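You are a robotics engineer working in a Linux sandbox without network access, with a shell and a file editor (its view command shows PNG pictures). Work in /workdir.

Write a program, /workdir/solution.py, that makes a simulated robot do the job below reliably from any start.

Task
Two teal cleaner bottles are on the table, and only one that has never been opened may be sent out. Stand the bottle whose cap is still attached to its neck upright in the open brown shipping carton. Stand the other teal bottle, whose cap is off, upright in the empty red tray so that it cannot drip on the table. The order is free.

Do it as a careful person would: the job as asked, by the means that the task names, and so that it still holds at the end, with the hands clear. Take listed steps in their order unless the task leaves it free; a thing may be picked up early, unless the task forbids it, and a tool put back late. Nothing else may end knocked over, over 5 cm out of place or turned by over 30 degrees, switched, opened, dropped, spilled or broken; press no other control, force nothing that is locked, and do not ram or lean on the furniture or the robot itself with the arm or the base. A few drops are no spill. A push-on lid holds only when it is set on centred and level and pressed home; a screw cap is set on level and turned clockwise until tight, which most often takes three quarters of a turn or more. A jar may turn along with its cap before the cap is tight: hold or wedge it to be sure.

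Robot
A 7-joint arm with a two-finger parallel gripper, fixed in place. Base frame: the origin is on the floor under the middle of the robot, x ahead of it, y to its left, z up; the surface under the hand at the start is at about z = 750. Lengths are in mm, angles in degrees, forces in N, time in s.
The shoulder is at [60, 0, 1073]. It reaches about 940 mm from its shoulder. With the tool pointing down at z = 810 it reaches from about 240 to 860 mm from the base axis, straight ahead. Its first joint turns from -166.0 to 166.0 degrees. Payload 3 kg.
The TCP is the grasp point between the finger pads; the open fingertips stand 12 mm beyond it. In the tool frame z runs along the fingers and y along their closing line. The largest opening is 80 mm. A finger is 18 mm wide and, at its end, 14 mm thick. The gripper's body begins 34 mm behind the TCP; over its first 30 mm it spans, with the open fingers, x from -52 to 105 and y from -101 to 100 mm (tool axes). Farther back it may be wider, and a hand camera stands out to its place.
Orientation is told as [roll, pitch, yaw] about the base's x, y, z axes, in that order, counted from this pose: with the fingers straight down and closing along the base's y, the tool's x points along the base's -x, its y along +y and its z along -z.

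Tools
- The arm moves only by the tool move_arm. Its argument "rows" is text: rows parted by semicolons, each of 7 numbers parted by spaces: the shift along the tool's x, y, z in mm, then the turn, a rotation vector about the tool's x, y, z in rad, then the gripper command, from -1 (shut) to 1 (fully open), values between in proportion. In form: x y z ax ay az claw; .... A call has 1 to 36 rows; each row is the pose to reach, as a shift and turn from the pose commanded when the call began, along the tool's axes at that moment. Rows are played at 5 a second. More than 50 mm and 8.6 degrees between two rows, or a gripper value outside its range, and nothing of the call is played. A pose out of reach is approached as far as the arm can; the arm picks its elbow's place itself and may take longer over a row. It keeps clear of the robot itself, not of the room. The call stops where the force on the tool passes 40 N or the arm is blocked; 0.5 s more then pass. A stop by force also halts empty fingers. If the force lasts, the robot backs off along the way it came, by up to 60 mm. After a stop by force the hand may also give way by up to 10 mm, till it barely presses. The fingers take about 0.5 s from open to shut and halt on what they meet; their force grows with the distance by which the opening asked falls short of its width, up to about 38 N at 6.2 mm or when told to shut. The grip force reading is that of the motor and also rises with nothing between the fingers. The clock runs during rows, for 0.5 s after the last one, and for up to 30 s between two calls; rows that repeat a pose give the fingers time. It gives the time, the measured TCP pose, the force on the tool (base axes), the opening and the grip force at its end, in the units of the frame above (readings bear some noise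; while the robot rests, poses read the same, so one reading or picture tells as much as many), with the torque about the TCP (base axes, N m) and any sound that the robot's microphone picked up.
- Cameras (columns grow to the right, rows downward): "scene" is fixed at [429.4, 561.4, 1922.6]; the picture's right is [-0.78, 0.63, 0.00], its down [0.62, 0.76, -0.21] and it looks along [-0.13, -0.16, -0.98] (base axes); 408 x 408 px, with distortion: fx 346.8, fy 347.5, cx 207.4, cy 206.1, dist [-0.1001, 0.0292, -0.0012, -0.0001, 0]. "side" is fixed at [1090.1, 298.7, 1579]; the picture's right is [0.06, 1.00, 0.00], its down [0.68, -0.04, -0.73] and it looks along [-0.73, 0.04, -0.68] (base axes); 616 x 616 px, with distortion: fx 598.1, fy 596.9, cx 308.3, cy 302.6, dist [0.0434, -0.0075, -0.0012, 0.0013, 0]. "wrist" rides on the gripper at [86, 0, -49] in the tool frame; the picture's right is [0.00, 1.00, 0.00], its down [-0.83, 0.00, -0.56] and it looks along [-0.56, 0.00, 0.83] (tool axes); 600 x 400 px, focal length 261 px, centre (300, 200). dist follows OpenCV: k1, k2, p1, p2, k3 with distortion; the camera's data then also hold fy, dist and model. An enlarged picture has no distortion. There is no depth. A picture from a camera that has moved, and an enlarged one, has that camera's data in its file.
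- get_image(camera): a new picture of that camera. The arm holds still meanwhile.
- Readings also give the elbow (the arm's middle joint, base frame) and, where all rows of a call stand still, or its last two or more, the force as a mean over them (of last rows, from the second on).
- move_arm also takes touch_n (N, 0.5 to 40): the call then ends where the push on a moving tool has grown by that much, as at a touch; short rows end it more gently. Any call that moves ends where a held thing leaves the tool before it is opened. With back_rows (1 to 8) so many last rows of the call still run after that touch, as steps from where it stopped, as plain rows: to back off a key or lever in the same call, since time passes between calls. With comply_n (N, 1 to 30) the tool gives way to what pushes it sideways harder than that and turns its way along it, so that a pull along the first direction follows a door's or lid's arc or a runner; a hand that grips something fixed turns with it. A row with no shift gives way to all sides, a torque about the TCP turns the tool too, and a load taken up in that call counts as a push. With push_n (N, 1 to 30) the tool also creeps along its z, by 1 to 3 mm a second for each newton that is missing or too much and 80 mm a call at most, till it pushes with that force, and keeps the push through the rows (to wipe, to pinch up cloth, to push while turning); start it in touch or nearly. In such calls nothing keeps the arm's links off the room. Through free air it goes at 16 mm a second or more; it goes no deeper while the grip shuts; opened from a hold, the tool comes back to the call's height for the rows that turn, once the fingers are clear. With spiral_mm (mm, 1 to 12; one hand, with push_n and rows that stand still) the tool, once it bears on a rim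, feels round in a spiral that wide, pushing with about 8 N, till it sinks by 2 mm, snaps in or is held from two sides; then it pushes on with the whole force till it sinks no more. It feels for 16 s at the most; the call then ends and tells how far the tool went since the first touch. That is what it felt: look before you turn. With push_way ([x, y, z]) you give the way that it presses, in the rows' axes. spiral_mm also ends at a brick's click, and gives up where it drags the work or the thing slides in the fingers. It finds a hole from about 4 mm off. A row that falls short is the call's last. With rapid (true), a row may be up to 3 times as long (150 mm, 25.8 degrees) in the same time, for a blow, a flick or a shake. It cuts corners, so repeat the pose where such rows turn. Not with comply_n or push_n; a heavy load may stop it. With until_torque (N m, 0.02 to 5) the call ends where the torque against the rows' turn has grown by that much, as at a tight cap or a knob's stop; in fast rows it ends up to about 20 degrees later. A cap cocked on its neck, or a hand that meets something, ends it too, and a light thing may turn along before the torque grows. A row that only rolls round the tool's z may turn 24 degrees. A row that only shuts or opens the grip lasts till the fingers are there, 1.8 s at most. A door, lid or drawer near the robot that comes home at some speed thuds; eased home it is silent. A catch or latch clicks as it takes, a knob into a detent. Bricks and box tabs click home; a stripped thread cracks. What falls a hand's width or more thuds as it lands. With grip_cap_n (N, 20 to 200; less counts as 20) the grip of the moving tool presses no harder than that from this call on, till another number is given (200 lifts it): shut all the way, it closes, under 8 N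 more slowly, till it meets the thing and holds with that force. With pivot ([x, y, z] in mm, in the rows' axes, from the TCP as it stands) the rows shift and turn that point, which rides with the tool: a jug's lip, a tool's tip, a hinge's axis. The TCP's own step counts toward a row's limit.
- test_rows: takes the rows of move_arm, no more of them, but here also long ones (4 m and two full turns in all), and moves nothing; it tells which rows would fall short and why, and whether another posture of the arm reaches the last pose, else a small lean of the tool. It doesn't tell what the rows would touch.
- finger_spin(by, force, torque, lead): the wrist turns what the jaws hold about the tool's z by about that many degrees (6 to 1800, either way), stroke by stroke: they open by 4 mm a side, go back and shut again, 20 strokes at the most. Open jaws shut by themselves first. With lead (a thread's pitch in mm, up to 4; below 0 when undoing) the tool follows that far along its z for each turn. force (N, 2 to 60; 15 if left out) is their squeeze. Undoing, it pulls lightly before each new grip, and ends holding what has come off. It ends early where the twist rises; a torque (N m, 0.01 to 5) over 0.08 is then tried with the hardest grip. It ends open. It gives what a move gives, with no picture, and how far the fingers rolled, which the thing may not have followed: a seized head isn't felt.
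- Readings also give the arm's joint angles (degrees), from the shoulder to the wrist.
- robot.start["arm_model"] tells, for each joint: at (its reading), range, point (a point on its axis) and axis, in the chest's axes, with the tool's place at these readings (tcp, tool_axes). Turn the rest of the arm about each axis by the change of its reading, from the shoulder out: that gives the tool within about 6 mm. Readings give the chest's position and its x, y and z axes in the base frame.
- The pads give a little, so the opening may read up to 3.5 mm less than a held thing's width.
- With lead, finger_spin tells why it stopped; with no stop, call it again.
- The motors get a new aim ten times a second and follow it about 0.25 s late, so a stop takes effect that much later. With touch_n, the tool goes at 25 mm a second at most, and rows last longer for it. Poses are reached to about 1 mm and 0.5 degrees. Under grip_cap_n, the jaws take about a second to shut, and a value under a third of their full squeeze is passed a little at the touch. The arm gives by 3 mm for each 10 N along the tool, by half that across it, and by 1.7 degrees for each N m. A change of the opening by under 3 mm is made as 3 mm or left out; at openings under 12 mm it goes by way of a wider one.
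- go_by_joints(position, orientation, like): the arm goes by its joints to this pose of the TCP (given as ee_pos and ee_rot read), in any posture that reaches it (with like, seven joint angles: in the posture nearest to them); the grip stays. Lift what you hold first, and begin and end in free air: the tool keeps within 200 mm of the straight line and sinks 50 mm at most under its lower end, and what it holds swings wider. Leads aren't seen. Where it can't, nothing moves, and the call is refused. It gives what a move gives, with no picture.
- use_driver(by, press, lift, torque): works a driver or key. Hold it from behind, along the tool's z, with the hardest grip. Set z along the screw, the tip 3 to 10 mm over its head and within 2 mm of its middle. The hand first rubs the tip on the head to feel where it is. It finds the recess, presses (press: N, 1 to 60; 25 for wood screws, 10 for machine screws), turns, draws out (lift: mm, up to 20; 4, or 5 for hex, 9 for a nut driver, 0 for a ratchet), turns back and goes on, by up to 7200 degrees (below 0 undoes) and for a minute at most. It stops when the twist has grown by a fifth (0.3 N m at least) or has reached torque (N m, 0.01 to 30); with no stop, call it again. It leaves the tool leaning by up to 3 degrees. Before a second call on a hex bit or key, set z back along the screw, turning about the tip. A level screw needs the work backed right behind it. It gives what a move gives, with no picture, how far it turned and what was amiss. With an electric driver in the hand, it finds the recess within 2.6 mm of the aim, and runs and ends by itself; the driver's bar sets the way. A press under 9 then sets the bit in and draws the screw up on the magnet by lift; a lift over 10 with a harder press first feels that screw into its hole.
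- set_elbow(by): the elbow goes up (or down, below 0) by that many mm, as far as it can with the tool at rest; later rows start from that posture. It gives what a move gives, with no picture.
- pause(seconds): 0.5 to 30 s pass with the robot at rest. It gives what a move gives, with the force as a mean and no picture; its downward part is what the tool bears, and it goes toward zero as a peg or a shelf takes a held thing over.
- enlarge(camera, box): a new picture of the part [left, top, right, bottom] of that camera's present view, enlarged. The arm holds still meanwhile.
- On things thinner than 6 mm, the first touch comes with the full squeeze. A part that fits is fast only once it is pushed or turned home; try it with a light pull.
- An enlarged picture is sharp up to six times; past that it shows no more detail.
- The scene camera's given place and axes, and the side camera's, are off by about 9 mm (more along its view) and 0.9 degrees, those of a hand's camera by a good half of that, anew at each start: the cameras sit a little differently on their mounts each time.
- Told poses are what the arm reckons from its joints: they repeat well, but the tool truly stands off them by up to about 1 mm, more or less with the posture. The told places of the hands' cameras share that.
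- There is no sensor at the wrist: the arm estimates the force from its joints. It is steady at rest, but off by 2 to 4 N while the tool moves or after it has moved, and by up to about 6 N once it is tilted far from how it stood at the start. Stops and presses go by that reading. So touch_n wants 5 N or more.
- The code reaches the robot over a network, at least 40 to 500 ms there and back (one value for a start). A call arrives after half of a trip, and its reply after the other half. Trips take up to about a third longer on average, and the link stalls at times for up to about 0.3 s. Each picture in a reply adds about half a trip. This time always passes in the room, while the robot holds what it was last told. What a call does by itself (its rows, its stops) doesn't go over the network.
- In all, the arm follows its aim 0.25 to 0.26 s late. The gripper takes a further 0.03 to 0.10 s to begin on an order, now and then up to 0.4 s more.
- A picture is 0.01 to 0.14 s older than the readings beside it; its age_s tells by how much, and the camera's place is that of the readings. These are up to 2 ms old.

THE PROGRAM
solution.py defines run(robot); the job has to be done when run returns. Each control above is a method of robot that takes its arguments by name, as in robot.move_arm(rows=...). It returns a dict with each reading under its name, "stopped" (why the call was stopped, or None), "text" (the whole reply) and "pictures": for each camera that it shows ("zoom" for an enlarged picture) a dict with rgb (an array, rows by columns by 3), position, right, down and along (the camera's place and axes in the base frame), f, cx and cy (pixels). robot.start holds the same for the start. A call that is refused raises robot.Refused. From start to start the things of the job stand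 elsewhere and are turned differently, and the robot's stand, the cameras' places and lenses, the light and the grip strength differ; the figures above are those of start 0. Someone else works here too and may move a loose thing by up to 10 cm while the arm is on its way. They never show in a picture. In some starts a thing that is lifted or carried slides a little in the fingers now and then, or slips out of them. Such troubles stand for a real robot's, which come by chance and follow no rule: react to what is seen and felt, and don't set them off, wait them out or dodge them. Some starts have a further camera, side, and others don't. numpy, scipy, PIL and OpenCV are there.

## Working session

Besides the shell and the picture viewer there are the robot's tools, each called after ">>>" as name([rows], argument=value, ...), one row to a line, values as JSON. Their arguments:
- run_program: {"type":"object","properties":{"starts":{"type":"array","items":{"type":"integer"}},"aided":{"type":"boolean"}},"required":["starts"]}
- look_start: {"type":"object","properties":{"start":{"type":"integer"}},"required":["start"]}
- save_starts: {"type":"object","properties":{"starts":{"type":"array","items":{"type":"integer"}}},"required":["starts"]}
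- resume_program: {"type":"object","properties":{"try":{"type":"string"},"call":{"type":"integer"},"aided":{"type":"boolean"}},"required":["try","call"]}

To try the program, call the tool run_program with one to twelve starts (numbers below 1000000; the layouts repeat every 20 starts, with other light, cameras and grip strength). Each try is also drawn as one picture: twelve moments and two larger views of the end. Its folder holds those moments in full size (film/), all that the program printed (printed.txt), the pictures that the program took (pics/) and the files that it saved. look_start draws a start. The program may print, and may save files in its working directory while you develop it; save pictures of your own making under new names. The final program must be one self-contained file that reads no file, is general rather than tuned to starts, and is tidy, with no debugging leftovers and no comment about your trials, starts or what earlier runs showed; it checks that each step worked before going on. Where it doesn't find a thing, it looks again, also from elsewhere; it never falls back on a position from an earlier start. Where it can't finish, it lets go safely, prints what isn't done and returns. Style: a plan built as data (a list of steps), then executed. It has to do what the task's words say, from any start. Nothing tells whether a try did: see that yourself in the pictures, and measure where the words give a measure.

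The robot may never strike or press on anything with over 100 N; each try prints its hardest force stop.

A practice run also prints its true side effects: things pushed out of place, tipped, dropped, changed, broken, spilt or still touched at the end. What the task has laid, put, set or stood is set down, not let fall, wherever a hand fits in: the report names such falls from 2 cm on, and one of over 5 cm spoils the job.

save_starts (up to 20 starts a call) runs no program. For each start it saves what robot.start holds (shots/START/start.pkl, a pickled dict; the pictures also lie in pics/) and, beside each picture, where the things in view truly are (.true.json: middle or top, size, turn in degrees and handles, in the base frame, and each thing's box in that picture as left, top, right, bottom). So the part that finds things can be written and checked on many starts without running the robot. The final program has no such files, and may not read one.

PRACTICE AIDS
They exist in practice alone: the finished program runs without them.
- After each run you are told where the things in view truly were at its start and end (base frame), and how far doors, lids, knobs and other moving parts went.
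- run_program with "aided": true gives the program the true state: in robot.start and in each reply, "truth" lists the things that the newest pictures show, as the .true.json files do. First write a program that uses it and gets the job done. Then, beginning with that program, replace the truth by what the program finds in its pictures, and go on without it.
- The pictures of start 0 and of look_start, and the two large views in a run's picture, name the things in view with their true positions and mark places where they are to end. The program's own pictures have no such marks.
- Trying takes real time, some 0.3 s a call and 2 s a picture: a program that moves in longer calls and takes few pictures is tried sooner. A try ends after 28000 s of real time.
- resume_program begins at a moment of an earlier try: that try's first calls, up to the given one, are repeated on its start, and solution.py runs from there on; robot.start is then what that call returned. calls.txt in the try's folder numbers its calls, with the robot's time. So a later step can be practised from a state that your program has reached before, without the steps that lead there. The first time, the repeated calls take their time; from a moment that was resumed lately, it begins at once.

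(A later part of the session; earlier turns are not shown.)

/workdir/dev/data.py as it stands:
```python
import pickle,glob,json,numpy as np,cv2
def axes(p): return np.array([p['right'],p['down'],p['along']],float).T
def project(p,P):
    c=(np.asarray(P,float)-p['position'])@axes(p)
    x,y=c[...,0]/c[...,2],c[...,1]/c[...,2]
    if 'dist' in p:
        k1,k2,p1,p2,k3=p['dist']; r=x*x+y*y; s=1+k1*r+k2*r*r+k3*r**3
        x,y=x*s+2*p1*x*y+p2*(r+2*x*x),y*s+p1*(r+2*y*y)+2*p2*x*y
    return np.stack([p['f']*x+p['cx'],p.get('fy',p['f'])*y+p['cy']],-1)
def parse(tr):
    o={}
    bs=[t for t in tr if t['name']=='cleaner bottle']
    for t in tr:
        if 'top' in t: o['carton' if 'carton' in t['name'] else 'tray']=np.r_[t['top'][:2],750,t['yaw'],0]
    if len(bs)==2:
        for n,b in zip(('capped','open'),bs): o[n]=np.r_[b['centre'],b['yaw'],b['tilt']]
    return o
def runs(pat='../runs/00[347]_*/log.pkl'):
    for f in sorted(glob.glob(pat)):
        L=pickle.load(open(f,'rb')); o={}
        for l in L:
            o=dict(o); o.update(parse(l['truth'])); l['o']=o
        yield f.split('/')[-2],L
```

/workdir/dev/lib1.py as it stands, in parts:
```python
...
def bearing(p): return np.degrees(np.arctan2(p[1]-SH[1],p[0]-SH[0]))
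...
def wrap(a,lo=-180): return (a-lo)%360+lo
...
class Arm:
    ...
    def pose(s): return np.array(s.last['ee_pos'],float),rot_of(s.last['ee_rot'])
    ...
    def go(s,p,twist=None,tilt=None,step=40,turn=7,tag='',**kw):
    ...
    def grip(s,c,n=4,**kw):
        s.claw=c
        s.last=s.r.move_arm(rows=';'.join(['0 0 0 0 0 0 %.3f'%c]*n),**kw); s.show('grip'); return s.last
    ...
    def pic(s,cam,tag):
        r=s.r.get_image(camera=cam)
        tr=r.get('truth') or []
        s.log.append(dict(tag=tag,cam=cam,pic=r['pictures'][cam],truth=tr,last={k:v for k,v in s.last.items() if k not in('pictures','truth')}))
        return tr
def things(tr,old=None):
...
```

View /workdir/view/a.png

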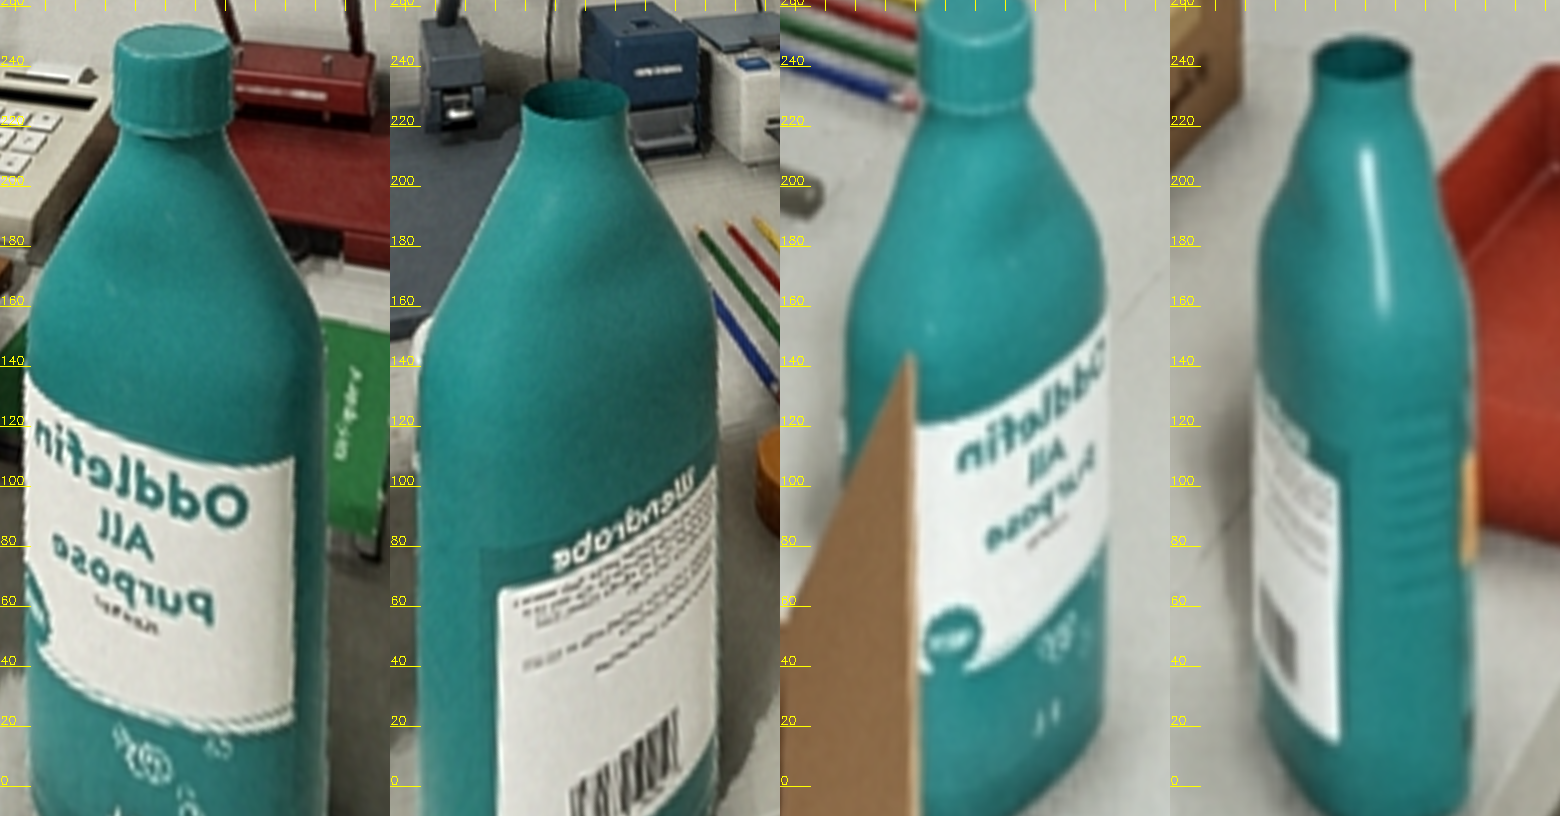

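```bash
cd /workdir/dev; cat > sil.py <<'E'
from data import *
from scipy.spatial.transform import Rotation as Rot
def teal(rgb):
    f=cv2.GaussianBlur(rgb.astype(np.float32),(0,0),0.6)
    r,g,b=f[...,0],f[...,1],f[...,2]
    cyan=(np.minimum(g,b)-r-0.8*np.maximum(b-g,0)-0.35*np.maximum(g-b,0))/(g+12)
    return np.clip((cyan-0.12)/0.2,0,1)
def ring(z,a,b,n,k=40):
    t=np.arange(k)*2*np.pi/k; c,s=np.cos(t),np.sin(t)
    return np.c_[a*np.sign(c)*abs(c)**(2/n),b*np.sign(s)*abs(s)**(2/n),np.full(k,z)]
def model(q,capped):
    R=lambda *rs:np.vstack([ring(*r) for r in rs])
    n=q['n']
    low=R((0,q['a0'],q['b0'],n),(10,q['a1'],q['b1'],n),(150,q['a2'],q['b2'],n))
    r3=(172,q['a3'],q['b3'],n); r4=(190,q['a4'],q['b4'],q['n4']); r5=(212,q['a5'],q['b5'],2.05); r6=(q['z6'],q['r6'],q['r6'],2)
    up=[R((150,q['a2'],q['b2'],n),r3,r4,r5),R(r5,r6)]
    up.append(R((q['zc0'],q['rc'],q['rc'],2),(q['zc1'],q['rc'],q['rc'],2)) if capped else R(r6,(q['zm'],q['r6'],q['r6'],2)))
    if capped: up.append(R(r6,(q['zc0'],q['r6'],q['r6'],2)))
    return low,up
Q=dict(n=2.5,n4=2.3,a0=46,b0=27,a1=50,b1=31,a2=50,b2=31,a3=48,b3=30,a4=38,b4=26,a5=25,b5=21,z6=224,r6=17.5,zm=234,rc=20,zc0=227,zc1=251)
S=2
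def shifted(p,x):
    A=axes(p); B=A@Rot.from_rotvec(np.radians(x[3:])).as_matrix()
    return dict(p,position=p['position']+A@x[:3],right=B[:,0],down=B[:,1],along=B[:,2])
def draw(cv,p,pts,val,org=(0,0)):
    uv=(project(p,pts)*S-0.5-org)*16
    cv2.fillConvexPoly(cv,cv2.convexHull(np.round(np.clip(uv,-1e5,1e5)).astype(np.int32)),val,8,4)
def place(m,o):
    R=Rot.from_euler('z',o[3],degrees=True).as_matrix(); c=np.r_[o[:2],o[2]-124]
    return m[0]@R.T+c,[u@R.T+c for u in m[1]]
def prep(p,closed=False):
    t=teal(p['rgb']); dark=p['rgb'].max(2)<28
    w1=2*t-1; w1[dark]=0.0; w0=1.15*t-.15
    w1[278:,:215]=0; w1[278:,385:]=0;w0[278:,:215]=0; w0[278:,385:]=0
    return cv2.resize(w1,None,fx=S,fy=S),cv2.resize(w0,None,fx=S,fy=S)
def score(p,W,bottles):
    allp=np.vstack([np.vstack([b[0]]+b[1]) for b in bottles]); uv=project(p,allp)*S
    lo=np.clip(uv.min(0)-2,0,[1199,799]).astype(int); hi=np.clip(uv.max(0)+3,lo+1,[1200,800]).astype(int)
    c=np.zeros((hi-lo)[::-1],np.uint8); d=c.copy()
    for b in bottles:
        draw(c,p,b[0],1,lo)
        for u in b[1]: draw(d,p,u,1,lo); 
    c[d>0]=0
    sl=np.s_[lo[1]:hi[1],lo[0]:hi[0]]
    return (cv2.mean(W[0][sl],d)[0]*cv2.countNonZero(d)+cv2.mean(W[1][sl],c)[0]*cv2.countNonZero(c))/S/S
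def climb(f,x,step,levels):
    x=np.array(x,float); step=np.array(step,float); best=f(x)
    for _ in range(levels):
        for it in range(20):
            x0=x.copy()
            for i in range(len(x)):
                for s in (1,-1):
                    y=x.copy(); y[i]+=s*step[i]; v=f(y)
                    if v>best: x,best=y,v; break
            if (x==x0).all(): break
            y=2*x-x0; v=f(y)
            if v>best: x,best=y,v
        step/=2
    return x,best
E
cat > fitprof.py <<'E'
from sil import *
import time
D=[]
for n,L in runs('../runs/00[47]_*/log.pkl'):
    V=[]
    for l in L:
        if l['cam']!='wrist' or l['tag'].split('_')[-1] not in('cal0','cal1','cal2','above','pre','carton','tray'): continue
        bs=[]
        for k in('capped','open'):
            o=l['o'][k]
            if o[4]>0 or o[2]>875: continue
            c=(o[:3]+[0,0,120]-l['pic']['position'])@axes(l['pic'])
            if c[2]>60 and abs(c[0]/c[2])<1.2 and abs(c[1]/c[2])<0.9: bs.append((k,o))
        if bs and len(V)<9: V.append((l['pic'],prep(l['pic']),bs))
    D.append([n,V,np.zeros(6)])
def tot(q,V,x):
    M={k:model(q,k=='capped') for k in('capped','open')} if isinstance(q,dict) else q[0]
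    return sum(score(shifted(p,x),W,[place(M[k],o) for k,o in bs])/np.sqrt(1+(W[0]>0.5).sum()*0+AREA[id(p)]) for p,W,bs in V)
AREA={id(p):(W[0]>0.5).sum()/4 for d in D for p,W,bs in d[1]}
q=dict(Q)
for it in range(3):
    t=time.time()
    M=[{k:model(q,k=='capped') for k in('capped','open')}]
    for d in D:
        d[2],_=climb(lambda x:tot(M,d[1],x),d[2],np.array([2,2,2,.3,.3,.3])/(1+it),3)
    keys=list(q); sub=D[it%2::2]
    x,b=climb(lambda v:(lambda M:sum(tot(M,d[1],d[2]) for d in sub))([{k:model(dict(zip(keys,v)),k=='capped') for k in('capped','open')}]),[q[k] for k in keys],[.2 if k[0]=='n' else 1. for k in keys],2)
    q=dict(zip(keys,x)); print({k:round(float(v),2) for k,v in q.items()},b,time.time()-t,flush=True)
for d in D: print(d[0],np.round(d[2],2))
pickle.dump((q,{d[0]:d[2] for d in D}),open('prof.pkl','wb'))
E
timeout 3000 python3 fitprof.py
```

```text
{'n': 3.2, 'n4': 1.5, 'a0': 42.5, 'b0': 22.5, 'a1': 39.5, 'b1': 24.5, 'a2': 49.0, 'b2': 24.5, 'a3': 41.0, 'b3': 25.0, 'a4': 31.0, 'b4': 22.5, 'a5': 21.0, 'b5': 19.0, 'z6': 232.0, 'r6': 14.5, 'zm': 239.0, 'rc': 18.5, 'zc0': 240.5, 'zc1': 256.0} 4808.364601161423 69.65450859069824
{'n': 3.2, 'n4': 1.5, 'a0': 43.0, 'b0': 23.0, 'a1': 41.5, 'b1': 24.5, 'a2': 48.0, 'b2': 24.5, 'a3': 42.0, 'b3': 25.0, 'a4': 32.0, 'b4': 22.0, 'a5': 20.0, 'b5': 18.5, 'z6': 228.0, 'r6': 14.0, 'zm': 238.5, 'rc': 18.5, 'zc0': 229.5, 'zc1': 255.0} 5181.5912984978595 54.52510404586792
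{'n': 3.3, 'n4': 1.5, 'a0': 43.0, 'b0': 23.0, 'a1': 42.0, 'b1': 24.5, 'a2': 47.5, 'b2': 24.0, 'a3': 40.5, 'b3': 24.0, 'a4': 30.5, 'b4': 21.0, 'a5': 19.0, 'b5': 18.5, 'z6': 228.0, 'r6': 14.0, 'zm': 238.5, 'rc': 18.0, 'zc0': 228.5, 'zc1': 255.0} 4955.606092855616 31.857139587402344
004_start1 [-8.75 -2.5  -4.33 -0.27  0.6  -0.15]
004_start2 [-1.75  8.67  3.08  0.28 -0.34 -0.3 ]
004_start20 [ -4.67   5.25 -20.17   0.05  -0.11  -0.81]
004_start3 [-4.5   0.   -5.5  -0.38  0.42 -0.56]
004_start4 [-3.92  6.25  1.33 -0.09 -0.2  -0.3 ]
004_start5 [ 4.   -5.17 -4.    0.07 -0.11 -0.72]
004_start6 [  0.     5.33 -12.67   0.48  -0.37   0.3 ]
004_start7 [-4.75  0.83 -4.92  0.1   0.55  0.01]
007_start10 [ -0.67   0.25 -12.75   0.38   0.12  -0.55]
007_start12 [-6.42 -3.   -3.5  -0.3   0.3   0.25]
007_start13 [-0.83 -2.17 -1.08  0.12  0.15  0.09]
007_start15 [-1.    5.   -1.92  0.08  0.45 -0.37]
007_start16 [-5.5  -5.   -4.17  0.22  0.6  -0.15]
007_start17 [-1.58  3.5  -3.92  0.3   0.15 -0.6 ]
007_start18 [ 2.17  1.83 -2.67 -0.39  0.19 -0.35]
007_start19 [-0.92  6.08 -5.42  0.12  0.34 -0.1 ]
007_start8 [ 1.    2.17  2.83  0.   -0.57  0.16]
007_start9 [-6.33 -7.33  2.33  0.07 -0.65 -0.52]
```

```bash
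cd /workdir/dev; cat > show1.py <<'E'
from sil import *
q,X=pickle.load(open('prof.pkl','rb'))
ims=[]
R=dict(runs('../runs/00[47]_*/log.pkl'))
for n,tag in (('004_start20','cal1'),('004_start3','open_above'),('007_start10','open_pre'),('007_start17','cal2')):
    l=[x for x in R[n] if x['tag']==tag][0]; p=shifted(l['pic'],X[n])
    im=cv2.resize(p['rgb'][:,:,::-1],None,fx=2,fy=2); t=cv2.cvtColor(cv2.resize((teal(p['rgb'])*255).astype(np.uint8),None,fx=2,fy=2),cv2.COLOR_GRAY2BGR)
    allc=np.zeros((800,1200),np.uint8)
    for k in('capped','open'):
        c=np.zeros((800,1200),np.uint8); b=place(model(Q,k=='capped'),l['o'][k])
        if ((l['o'][k][:3]-p['position'])@p['along'])<50: continue
        for u in [b[0]]+b[1]: draw(c,p,u,1)
        allc|=c
        for z in (im,t): cv2.drawContours(z,cv2.findContours(c,0,1)[0],-1,(0,0,255),1)
    ys,xs=np.nonzero(allc); cx,cy=int(np.clip(xs.mean(),220,980)),int(np.clip(ys.mean(),250,550))
    ims.append(np.vstack([z[cy-250:cy+250,cx-220:cx+220] for z in (im,t)]))
cv2.imwrite('../view/a.png',np.hstack(ims))
E
python3 show1.py
```

```text
(no output)
```

View /workdir/view/a.png

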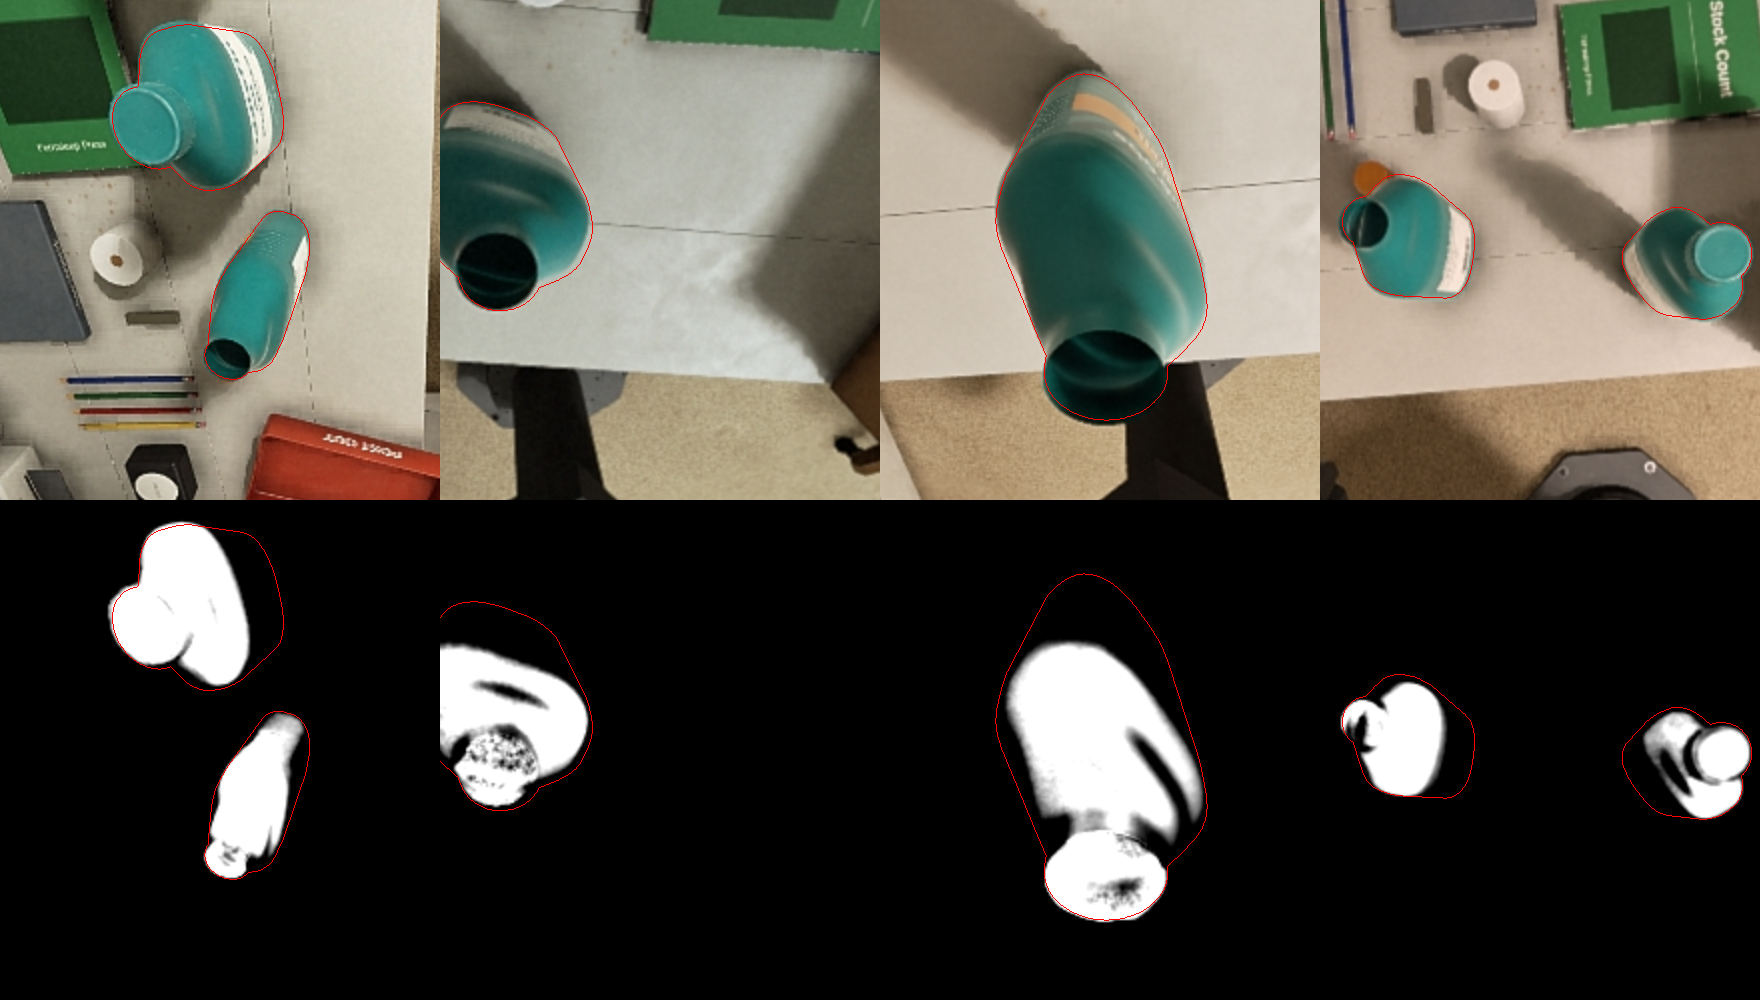

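```bash
cd /workdir/dev; cat > show2.py <<'E'
from sil import *
ims=[]
R=dict(runs('../runs/00[47]_*/log.pkl'))
for n in ('004_start20','004_start2','007_start10','007_start9'):
    ps=[x['pic']['rgb'] for x in R[n] if x['tag'] in('cal0','cal1','cal2')]
    a=np.max(ps,0)[255:400,60:540,::-1]; b=ps[2][255:400,60:540,::-1]
    g=lambda z:cv2.resize((255*(z/255.)**0.7).astype(np.uint8),None,fx=2,fy=2,interpolation=cv2.INTER_CUBIC)
    ims.append(np.hstack([g(a),g(b)]))
cv2.imwrite('../view/a.png',np.vstack(ims))
E
python3 show2.py
```

```text
(no output)
```

View /workdir/view/a.png

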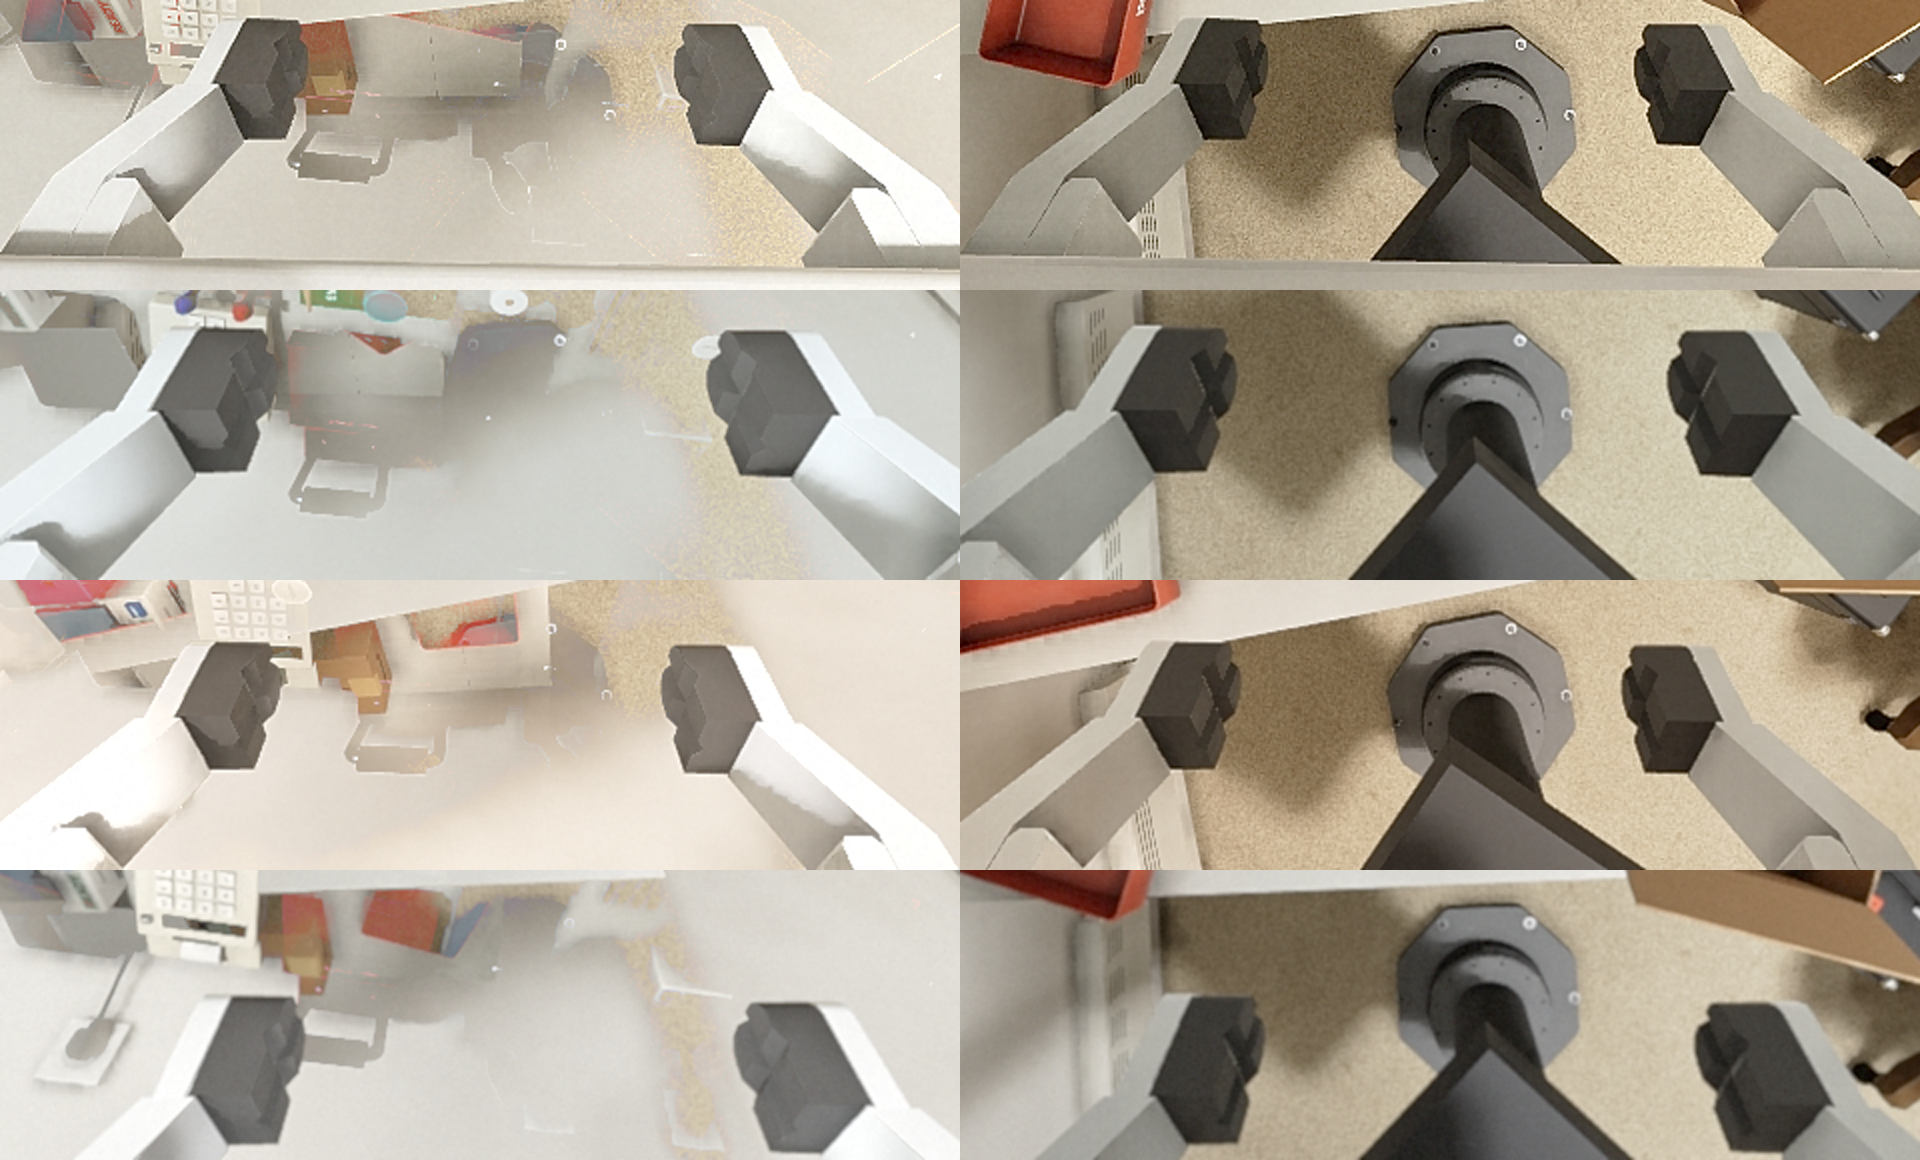

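```bash
cd /workdir/dev; cat > exp4.py <<'E'
def job(a,robot):
    o=things(robot.start['truth'])
    p=a.pose()[0]
    a.go([p[0],p[1],1150],tag='rise')
    for name in ('open','capped'):
        for across in ('narrow','wide'):
            o=things(a.pic('scene','s'),o)
            h=o[name][3]+(0 if across=='narrow' else 90)
            tw=wrap(h-bearing(o[name]),-170); tw=tw-180 if tw>10 else tw
            a.go(np.r_[o[name][:2],1060],tw,0)
            out=[]
            for z in ((1006,1000,995,990,984,978,972,966,960) if name=='open' else (990,980,975,971)):
                r=a.go(np.r_[o[name][:2],z],step=10,touch_n=12); z0=a.pose()[0][2]
                a.grip(-1,n=3); out.append((z,z0,a.last['width'],round(a.pose()[0][2]-z0,1),a.last['wrist_force'][2],'STOP' if r['stopped'] else ''))
                a.grip(0.6,n=1)
            a.grip(1,n=1)
            print(name,across,[tuple(float(v) if not isinstance(v,str) else v for v in x) for x in out])
            a.go(np.r_[o[name][:2],1080])
E
cat lib1.py exp4.py > ../solution.py
```

```text
(no output)
```

>>> run_program(starts=[5], aided=true)

```text
start 5: the program ran to its end; ended at 144 s after 96 calls; force stops 1, the hardest at 40 N; side effects: none; picture: runs/009_start5/film.png
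truly, at the start (base frame, mm): cleaner bottle middle [541.0, 20.0, 874.0], turned -78.0 degrees; shipping carton top [567.0, -218.0, 752.0], turned 58.0 degrees; cleaner bottle middle [508.0, 332.0, 874.0], turned -134.0 degrees; outgoing post tray top [521.0, 597.0, 752.0], turned -87.0 degrees
truly, at the end (base frame, mm): cleaner bottle middle [541.0, 20.0, 874.0], turned -77.0 degrees; shipping carton top [567.0, -218.0, 752.0], turned 58.0 degrees; cleaner bottle middle [511.0, 334.0, 874.0], turned -134.0 degrees; outgoing post tray top [521.0, 597.0, 752.0], turned -87.0 degrees; lid middle [541.0, 20.0, 989.0], turned -77.0 degrees; shipping carton back flap middle [476.0, -162.0, 891.0], turned to 115.0 degrees (shut 0.0, open 130.0); shipping carton front flap middle [658.0, -275.0, 891.0], turned to 115.0 degrees (shut 0.0, open 130.0); shipping carton middle [567.0, -218.0, 800.0], turned 58.0 degrees; paper roll middle [775.0, 155.0, 778.0], turned 180.0 degrees; report middle [810.0, -30.0, 760.0], turned -178.0 degrees; report middle [810.0, -30.0, 753.0], turned 180.0 degrees; lid middle [700.0, 300.0, 762.0], turned 180.0 degrees
truly, parts that move: shipping carton back flap turns from 0 (shut) to 130 (open) degrees: 115 at the start, 115 to 115 on the way, 115 at the end; shipping carton front flap turns from 0 (shut) to 130 (open) degrees: 115 at the start, 115 to 115 on the way, 115 at the end
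open narrow [(1006.0, 1005.8, 33.4, 0.1, 0.5, ''), (1000.0, 1000.0, 33.6, 0.1, 0.4, ''), (995.0, 995.2, 33.8, 0.0, 0.1, ''), (990.0, 989.9, 34.1, 0.0, 0.4, ''), (984.0, 984.2, 33.1, -0.1, 0.4, ''), (978.0, 978.0, 35.3, 0.0, -0.6, ''), (972.0, 971.3, 38.2, 0.1, -0.4, ''), (966.0, 965.8, 40.3, 0.2, 0.2, ''), (960.0, 963.2, 41.5, 0.1, 7.4, '')]
open wide [(1006.0, 1005.8, 33.4, 0.2, -0.8, ''), (1000.0, 999.9, 33.6, 0.1, 0.7, ''), (995.0, 994.6, 33.8, 0.1, 1.4, ''), (990.0, 990.4, 34.1, 0.0, 0.2, ''), (984.0, 983.6, 34.3, 0.0, 1.0, ''), (978.0, 978.5, 36.5, 0.1, 3.3, ''), (972.0, 971.8, 37.2, 4.5, 8.9, ''), (966.0, 963.2, 40.8, 10.0, 23.4, ''), (960.0, 963.3, 44.4, 7.0, 16.4, 'STOP')]
capped narrow [(990.0, 989.6, 38.6, 0.3, -0.7, ''), (980.0, 979.7, 38.6, 0.0, 0.1, ''), (975.0, 975.4, 38.6, 0.0, 1.1, ''), (971.0, 970.9, 38.4, 0.0, 1.9, '')]
capped wide [(990.0, 991.0, 39.6, -0.7, -0.9, ''), (980.0, 980.4, 39.6, 0.0, 0.5, ''), (975.0, 974.9, 39.6, 0.6, 2.6, ''), (971.0, 971.3, 39.6, 4.2, 9.5, '')]
```

```bash
cd /workdir/dev; cat > exp5.py <<'E'
def job(a,robot):
    o=things(robot.start['truth'])
    p=a.pose()[0]
    a.go([p[0],p[1],1150],tag='rise')
    for name in ('open','capped'):
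        out=[]
        for gz in ((968,984)*3 if name=='open' else (971,985)*3):
            o=things(a.pic('scene','s'),o)
            if o[name][4]>5: break
            tw=wrap(o[name][3]-bearing(o[name]),-170); tw=tw-180 if tw>10 else tw
            xy=o[name][:2].copy()
            a.go(np.r_[xy,1060],tw,0)
            a.go(np.r_[xy,gz],step=20); a.grip(-1,n=3); w=a.last['width']; t0=a.last['time_s']
            d=o['tray' if name=='open' else 'carton'][:2]-xy; d=d/np.linalg.norm(d)*(70 if name=='open' else 20)
            for q in (np.r_[xy,gz+72],np.r_[xy+d,gz+72],np.r_[xy,gz+72],np.r_[xy,gz+25]):
                if a.last['width']>20: a.go(q,step=20)
            if a.last['width']>20:
                a.go(np.r_[xy,gz-5],step=3,touch_n=8)
            if a.last['width']>20:
                out.append('%d held w %.0f>%.0f slid %.0f'%(gz,w,a.last['width'],a.pose()[0][2]-gz)); a.grip((a.last["width"]+5)/40-1,n=4)
            else:
                out.append('%d LOST %.1fs'%(gz,a.last['time_s']-t0)); robot.pause(seconds=2)
            a.grip(1,n=1); p=a.pose()[0]
            a.go(np.r_[p[:2],1070])
        print(name,' | '.join(out))
E
cat lib1.py exp5.py > ../solution.py
```

```text
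(no output)
```

>>> run_program(starts=[12,19,3], aided=true)

```text
start 12: the program ran to its end; ended at 189 s after 133 calls; force stops 0; side effects: floor cleaner tipped; floor cleaner on the floor; floor cleaner/cap on the floor; floor cleaner was dropped, not set down; picture: runs/010_start12/film.png
truly, at the start (base frame, mm): cleaner bottle middle [414.0, 402.0, 874.0], turned 94.0 degrees; shipping carton top [583.0, 255.0, 752.0], turned 131.0 degrees; cleaner bottle middle [326.0, 531.0, 874.0], turned 76.0 degrees; outgoing post tray top [54.0, 825.0, 752.0], turned 176.0 degrees; lid middle [414.0, 402.0, 989.0], turned 94.0 degrees
truly, at the end (base frame, mm): cleaner bottle middle [221.0, 287.0, 509.0], turned 93.0 degrees; shipping carton top [583.0, 255.0, 752.0], turned 131.0 degrees; cleaner bottle middle [287.0, 576.0, 874.0], turned 78.0 degrees; outgoing post tray top [54.0, 825.0, 752.0], turned 176.0 degrees; shipping carton back flap middle [503.0, 185.0, 891.0], turned to 115.0 degrees (shut 0.0, open 130.0); shipping carton front flap middle [664.0, 325.0, 891.0], turned to 115.0 degrees (shut 0.0, open 130.0); shipping carton middle [583.0, 255.0, 800.0], turned 131.0 degrees; paper roll middle [509.0, 658.0, 778.0], turned -135.0 degrees; lid middle [354.0, 707.0, 762.0], turned -135.0 degrees; report middle [665.0, 552.0, 760.0], turned -133.0 degrees
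truly, parts that move: shipping carton back flap turns from 0 (shut) to 130 (open) degrees: 115 at the start, 115 to 115 on the way, 115 at the end; shipping carton front flap turns from 0 (shut) to 130 (open) degrees: 115 at the start, 115 to 115 on the way, 115 at the end
open 968 LOST 3.1s | 984 LOST 6.1s | 968 held w 40>37 slid 9 | 984 LOST 1.4s | 968 LOST 1.3s | 984 held w 34>34 slid 3
capped 971 held w 39>39 slid 0 | 985 held w 38>38 slid 8 | 971 held w 39>39 slid 0 | 985 held w 38>39 slid 8 | 971 held w 39>39 slid 0 | 985 held w 38>39 slid 8

start 19: the program ran to its end; ended at 231 s after 137 calls; force stops 0; side effects: none; picture: runs/010_start19/film.png
truly, at the start (base frame, mm): cleaner bottle middle [374.0, 431.0, 874.0], turned 165.0 degrees; shipping carton top [614.0, 193.0, 752.0], turned -31.0 degrees; cleaner bottle middle [405.0, 542.0, 874.0], turned -51.0 degrees; outgoing post tray top [34.0, 766.0, 752.0], turned -118.0 degrees; lid middle [374.0, 431.0, 989.0], turned 165.0 degrees; shipping carton back flap middle [669.0, 285.0, 891.0], turned to 115.0 degrees (shut 0.0, open 130.0); shipping carton front flap middle [560.0, 101.0, 891.0], turned to 115.0 degrees (shut 0.0, open 130.0); shipping carton middle [614.0, 193.0, 800.0], turned -31.0 degrees; paper roll middle [474.0, 622.0, 778.0], turned -135.0 degrees
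truly, at the end (base frame, mm): cleaner bottle middle [375.0, 439.0, 874.0], turned 155.0 degrees; shipping carton top [614.0, 193.0, 752.0], turned -31.0 degrees; cleaner bottle middle [400.0, 539.0, 874.0], turned -56.0 degrees; outgoing post tray top [34.0, 766.0, 752.0], turned -118.0 degrees; lid middle [375.0, 439.0, 989.0], turned 155.0 degrees; paper roll middle [474.0, 622.0, 778.0], turned -135.0 degrees; shipping carton back flap middle [669.0, 285.0, 891.0], turned to 115.0 degrees (shut 0.0, open 130.0); lid middle [318.0, 672.0, 762.0], turned -135.0 degrees; staple strip middle [417.0, 686.0, 755.0], turned -45.0 degrees; report middle [629.0, 516.0, 760.0], turned -133.0 degrees; report middle [629.0, 516.0, 753.0], turned -135.0 degrees; shipping carton front flap middle [560.0, 101.0, 891.0], turned to 115.0 degrees (shut 0.0, open 130.0); shipping carton middle [614.0, 193.0, 800.0], turned -31.0 degrees
truly, parts that move: shipping carton back flap turns from 0 (shut) to 130 (open) degrees: 115 at the start, 115 to 115 on the way, 115 at the end; shipping carton front flap turns from 0 (shut) to 130 (open) degrees: 115 at the start, 115 to 115 on the way, 115 at the end; heavy stapler lever turns from 0 (shut) to 32 (open) degrees: -0 at the start, -0 to -0 on the way, -0 at the end
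open 968 held w 39>38 slid 8 | 984 held w 34>34 slid 3 | 968 held w 40>38 slid 3 | 984 LOST 1.5s | 968 held w 40>40 slid 0 | 984 LOST 1.6s
capped 971 held w 38>38 slid 1 | 985 held w 38>38 slid -0 | 971 held w 38>39 slid 22 | 985 held w 38>38 slid 0 | 971 held w 38>38 slid 1 | 985 held w 38>38 slid 0

start 3: the program ran to its end; ended at 203 s after 137 calls; force stops 0; side effects: none; picture: runs/010_start3/film.png
truly, at the start (base frame, mm): cleaner bottle middle [313.0, 414.0, 874.0], turned -33.0 degrees; shipping carton top [600.0, 188.0, 752.0], turned 34.0 degrees; cleaner bottle middle [343.0, 586.0, 874.0], turned -58.0 degrees; outgoing post tray top [80.0, 752.0, 752.0], turned -132.0 degrees; lid middle [313.0, 414.0, 989.0], turned -33.0 degrees; shipping carton back flap middle [541.0, 276.0, 891.0], turned to 115.0 degrees (shut 0.0, open 130.0); shipping carton middle [600.0, 187.0, 800.0], turned 34.0 degrees; paper roll middle [438.0, 658.0, 778.0], turned -135.0 degrees; report middle [594.0, 552.0, 760.0], turned -133.0 degrees; report middle [594.0, 552.0, 753.0], turned -135.0 degrees; shipping carton front flap middle [660.0, 99.0, 891.0], turned to 115.0 degrees (shut 0.0, open 130.0); lid middle [283.0, 707.0, 762.0], turned -135.0 degrees
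truly, at the end (base frame, mm): cleaner bottle middle [310.0, 416.0, 874.0], turned -35.0 degrees; shipping carton top [600.0, 188.0, 752.0], turned 34.0 degrees; cleaner bottle middle [345.0, 588.0, 874.0], turned -62.0 degrees; outgoing post tray top [80.0, 752.0, 752.0], turned -132.0 degrees; lid middle [310.0, 416.0, 989.0], turned -35.0 degrees; shipping carton back flap middle [541.0, 276.0, 891.0], turned to 115.0 degrees (shut 0.0, open 130.0); paper roll middle [438.0, 658.0, 778.0], turned -135.0 degrees; lid middle [283.0, 707.0, 762.0], turned -135.0 degrees; report middle [594.0, 552.0, 760.0], turned -133.0 degrees; staple strip middle [382.0, 721.0, 755.0], turned -45.0 degrees; report middle [594.0, 552.0, 753.0], turned -135.0 degrees
truly, parts that move: shipping carton back flap turns from 0 (shut) to 130 (open) degrees: 115 at the start, 115 to 115 on the way, 115 at the end; shipping carton front flap turns from 0 (shut) to 130 (open) degrees: 115 at the start, 115 to 115 on the way, 115 at the end; heavy stapler lever turns from 0 (shut) to 32 (open) degrees: -0 at the start, -0 to -0 on the way, -0 at the end
open 968 LOST 1.3s | 984 held w 33>34 slid 2 | 968 held w 40>38 slid 5 | 984 held w 33>33 slid 0 | 968 LOST 1.5s | 984 held w 34>34 slid -0
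capped 971 held w 38>38 slid 1 | 985 held w 39>39 slid 0 | 971 held w 39>38 slid 1 | 985 held w 39>39 slid 8 | 971 held w 38>39 slid 22 | 985 held w 39>39 slid 8
```

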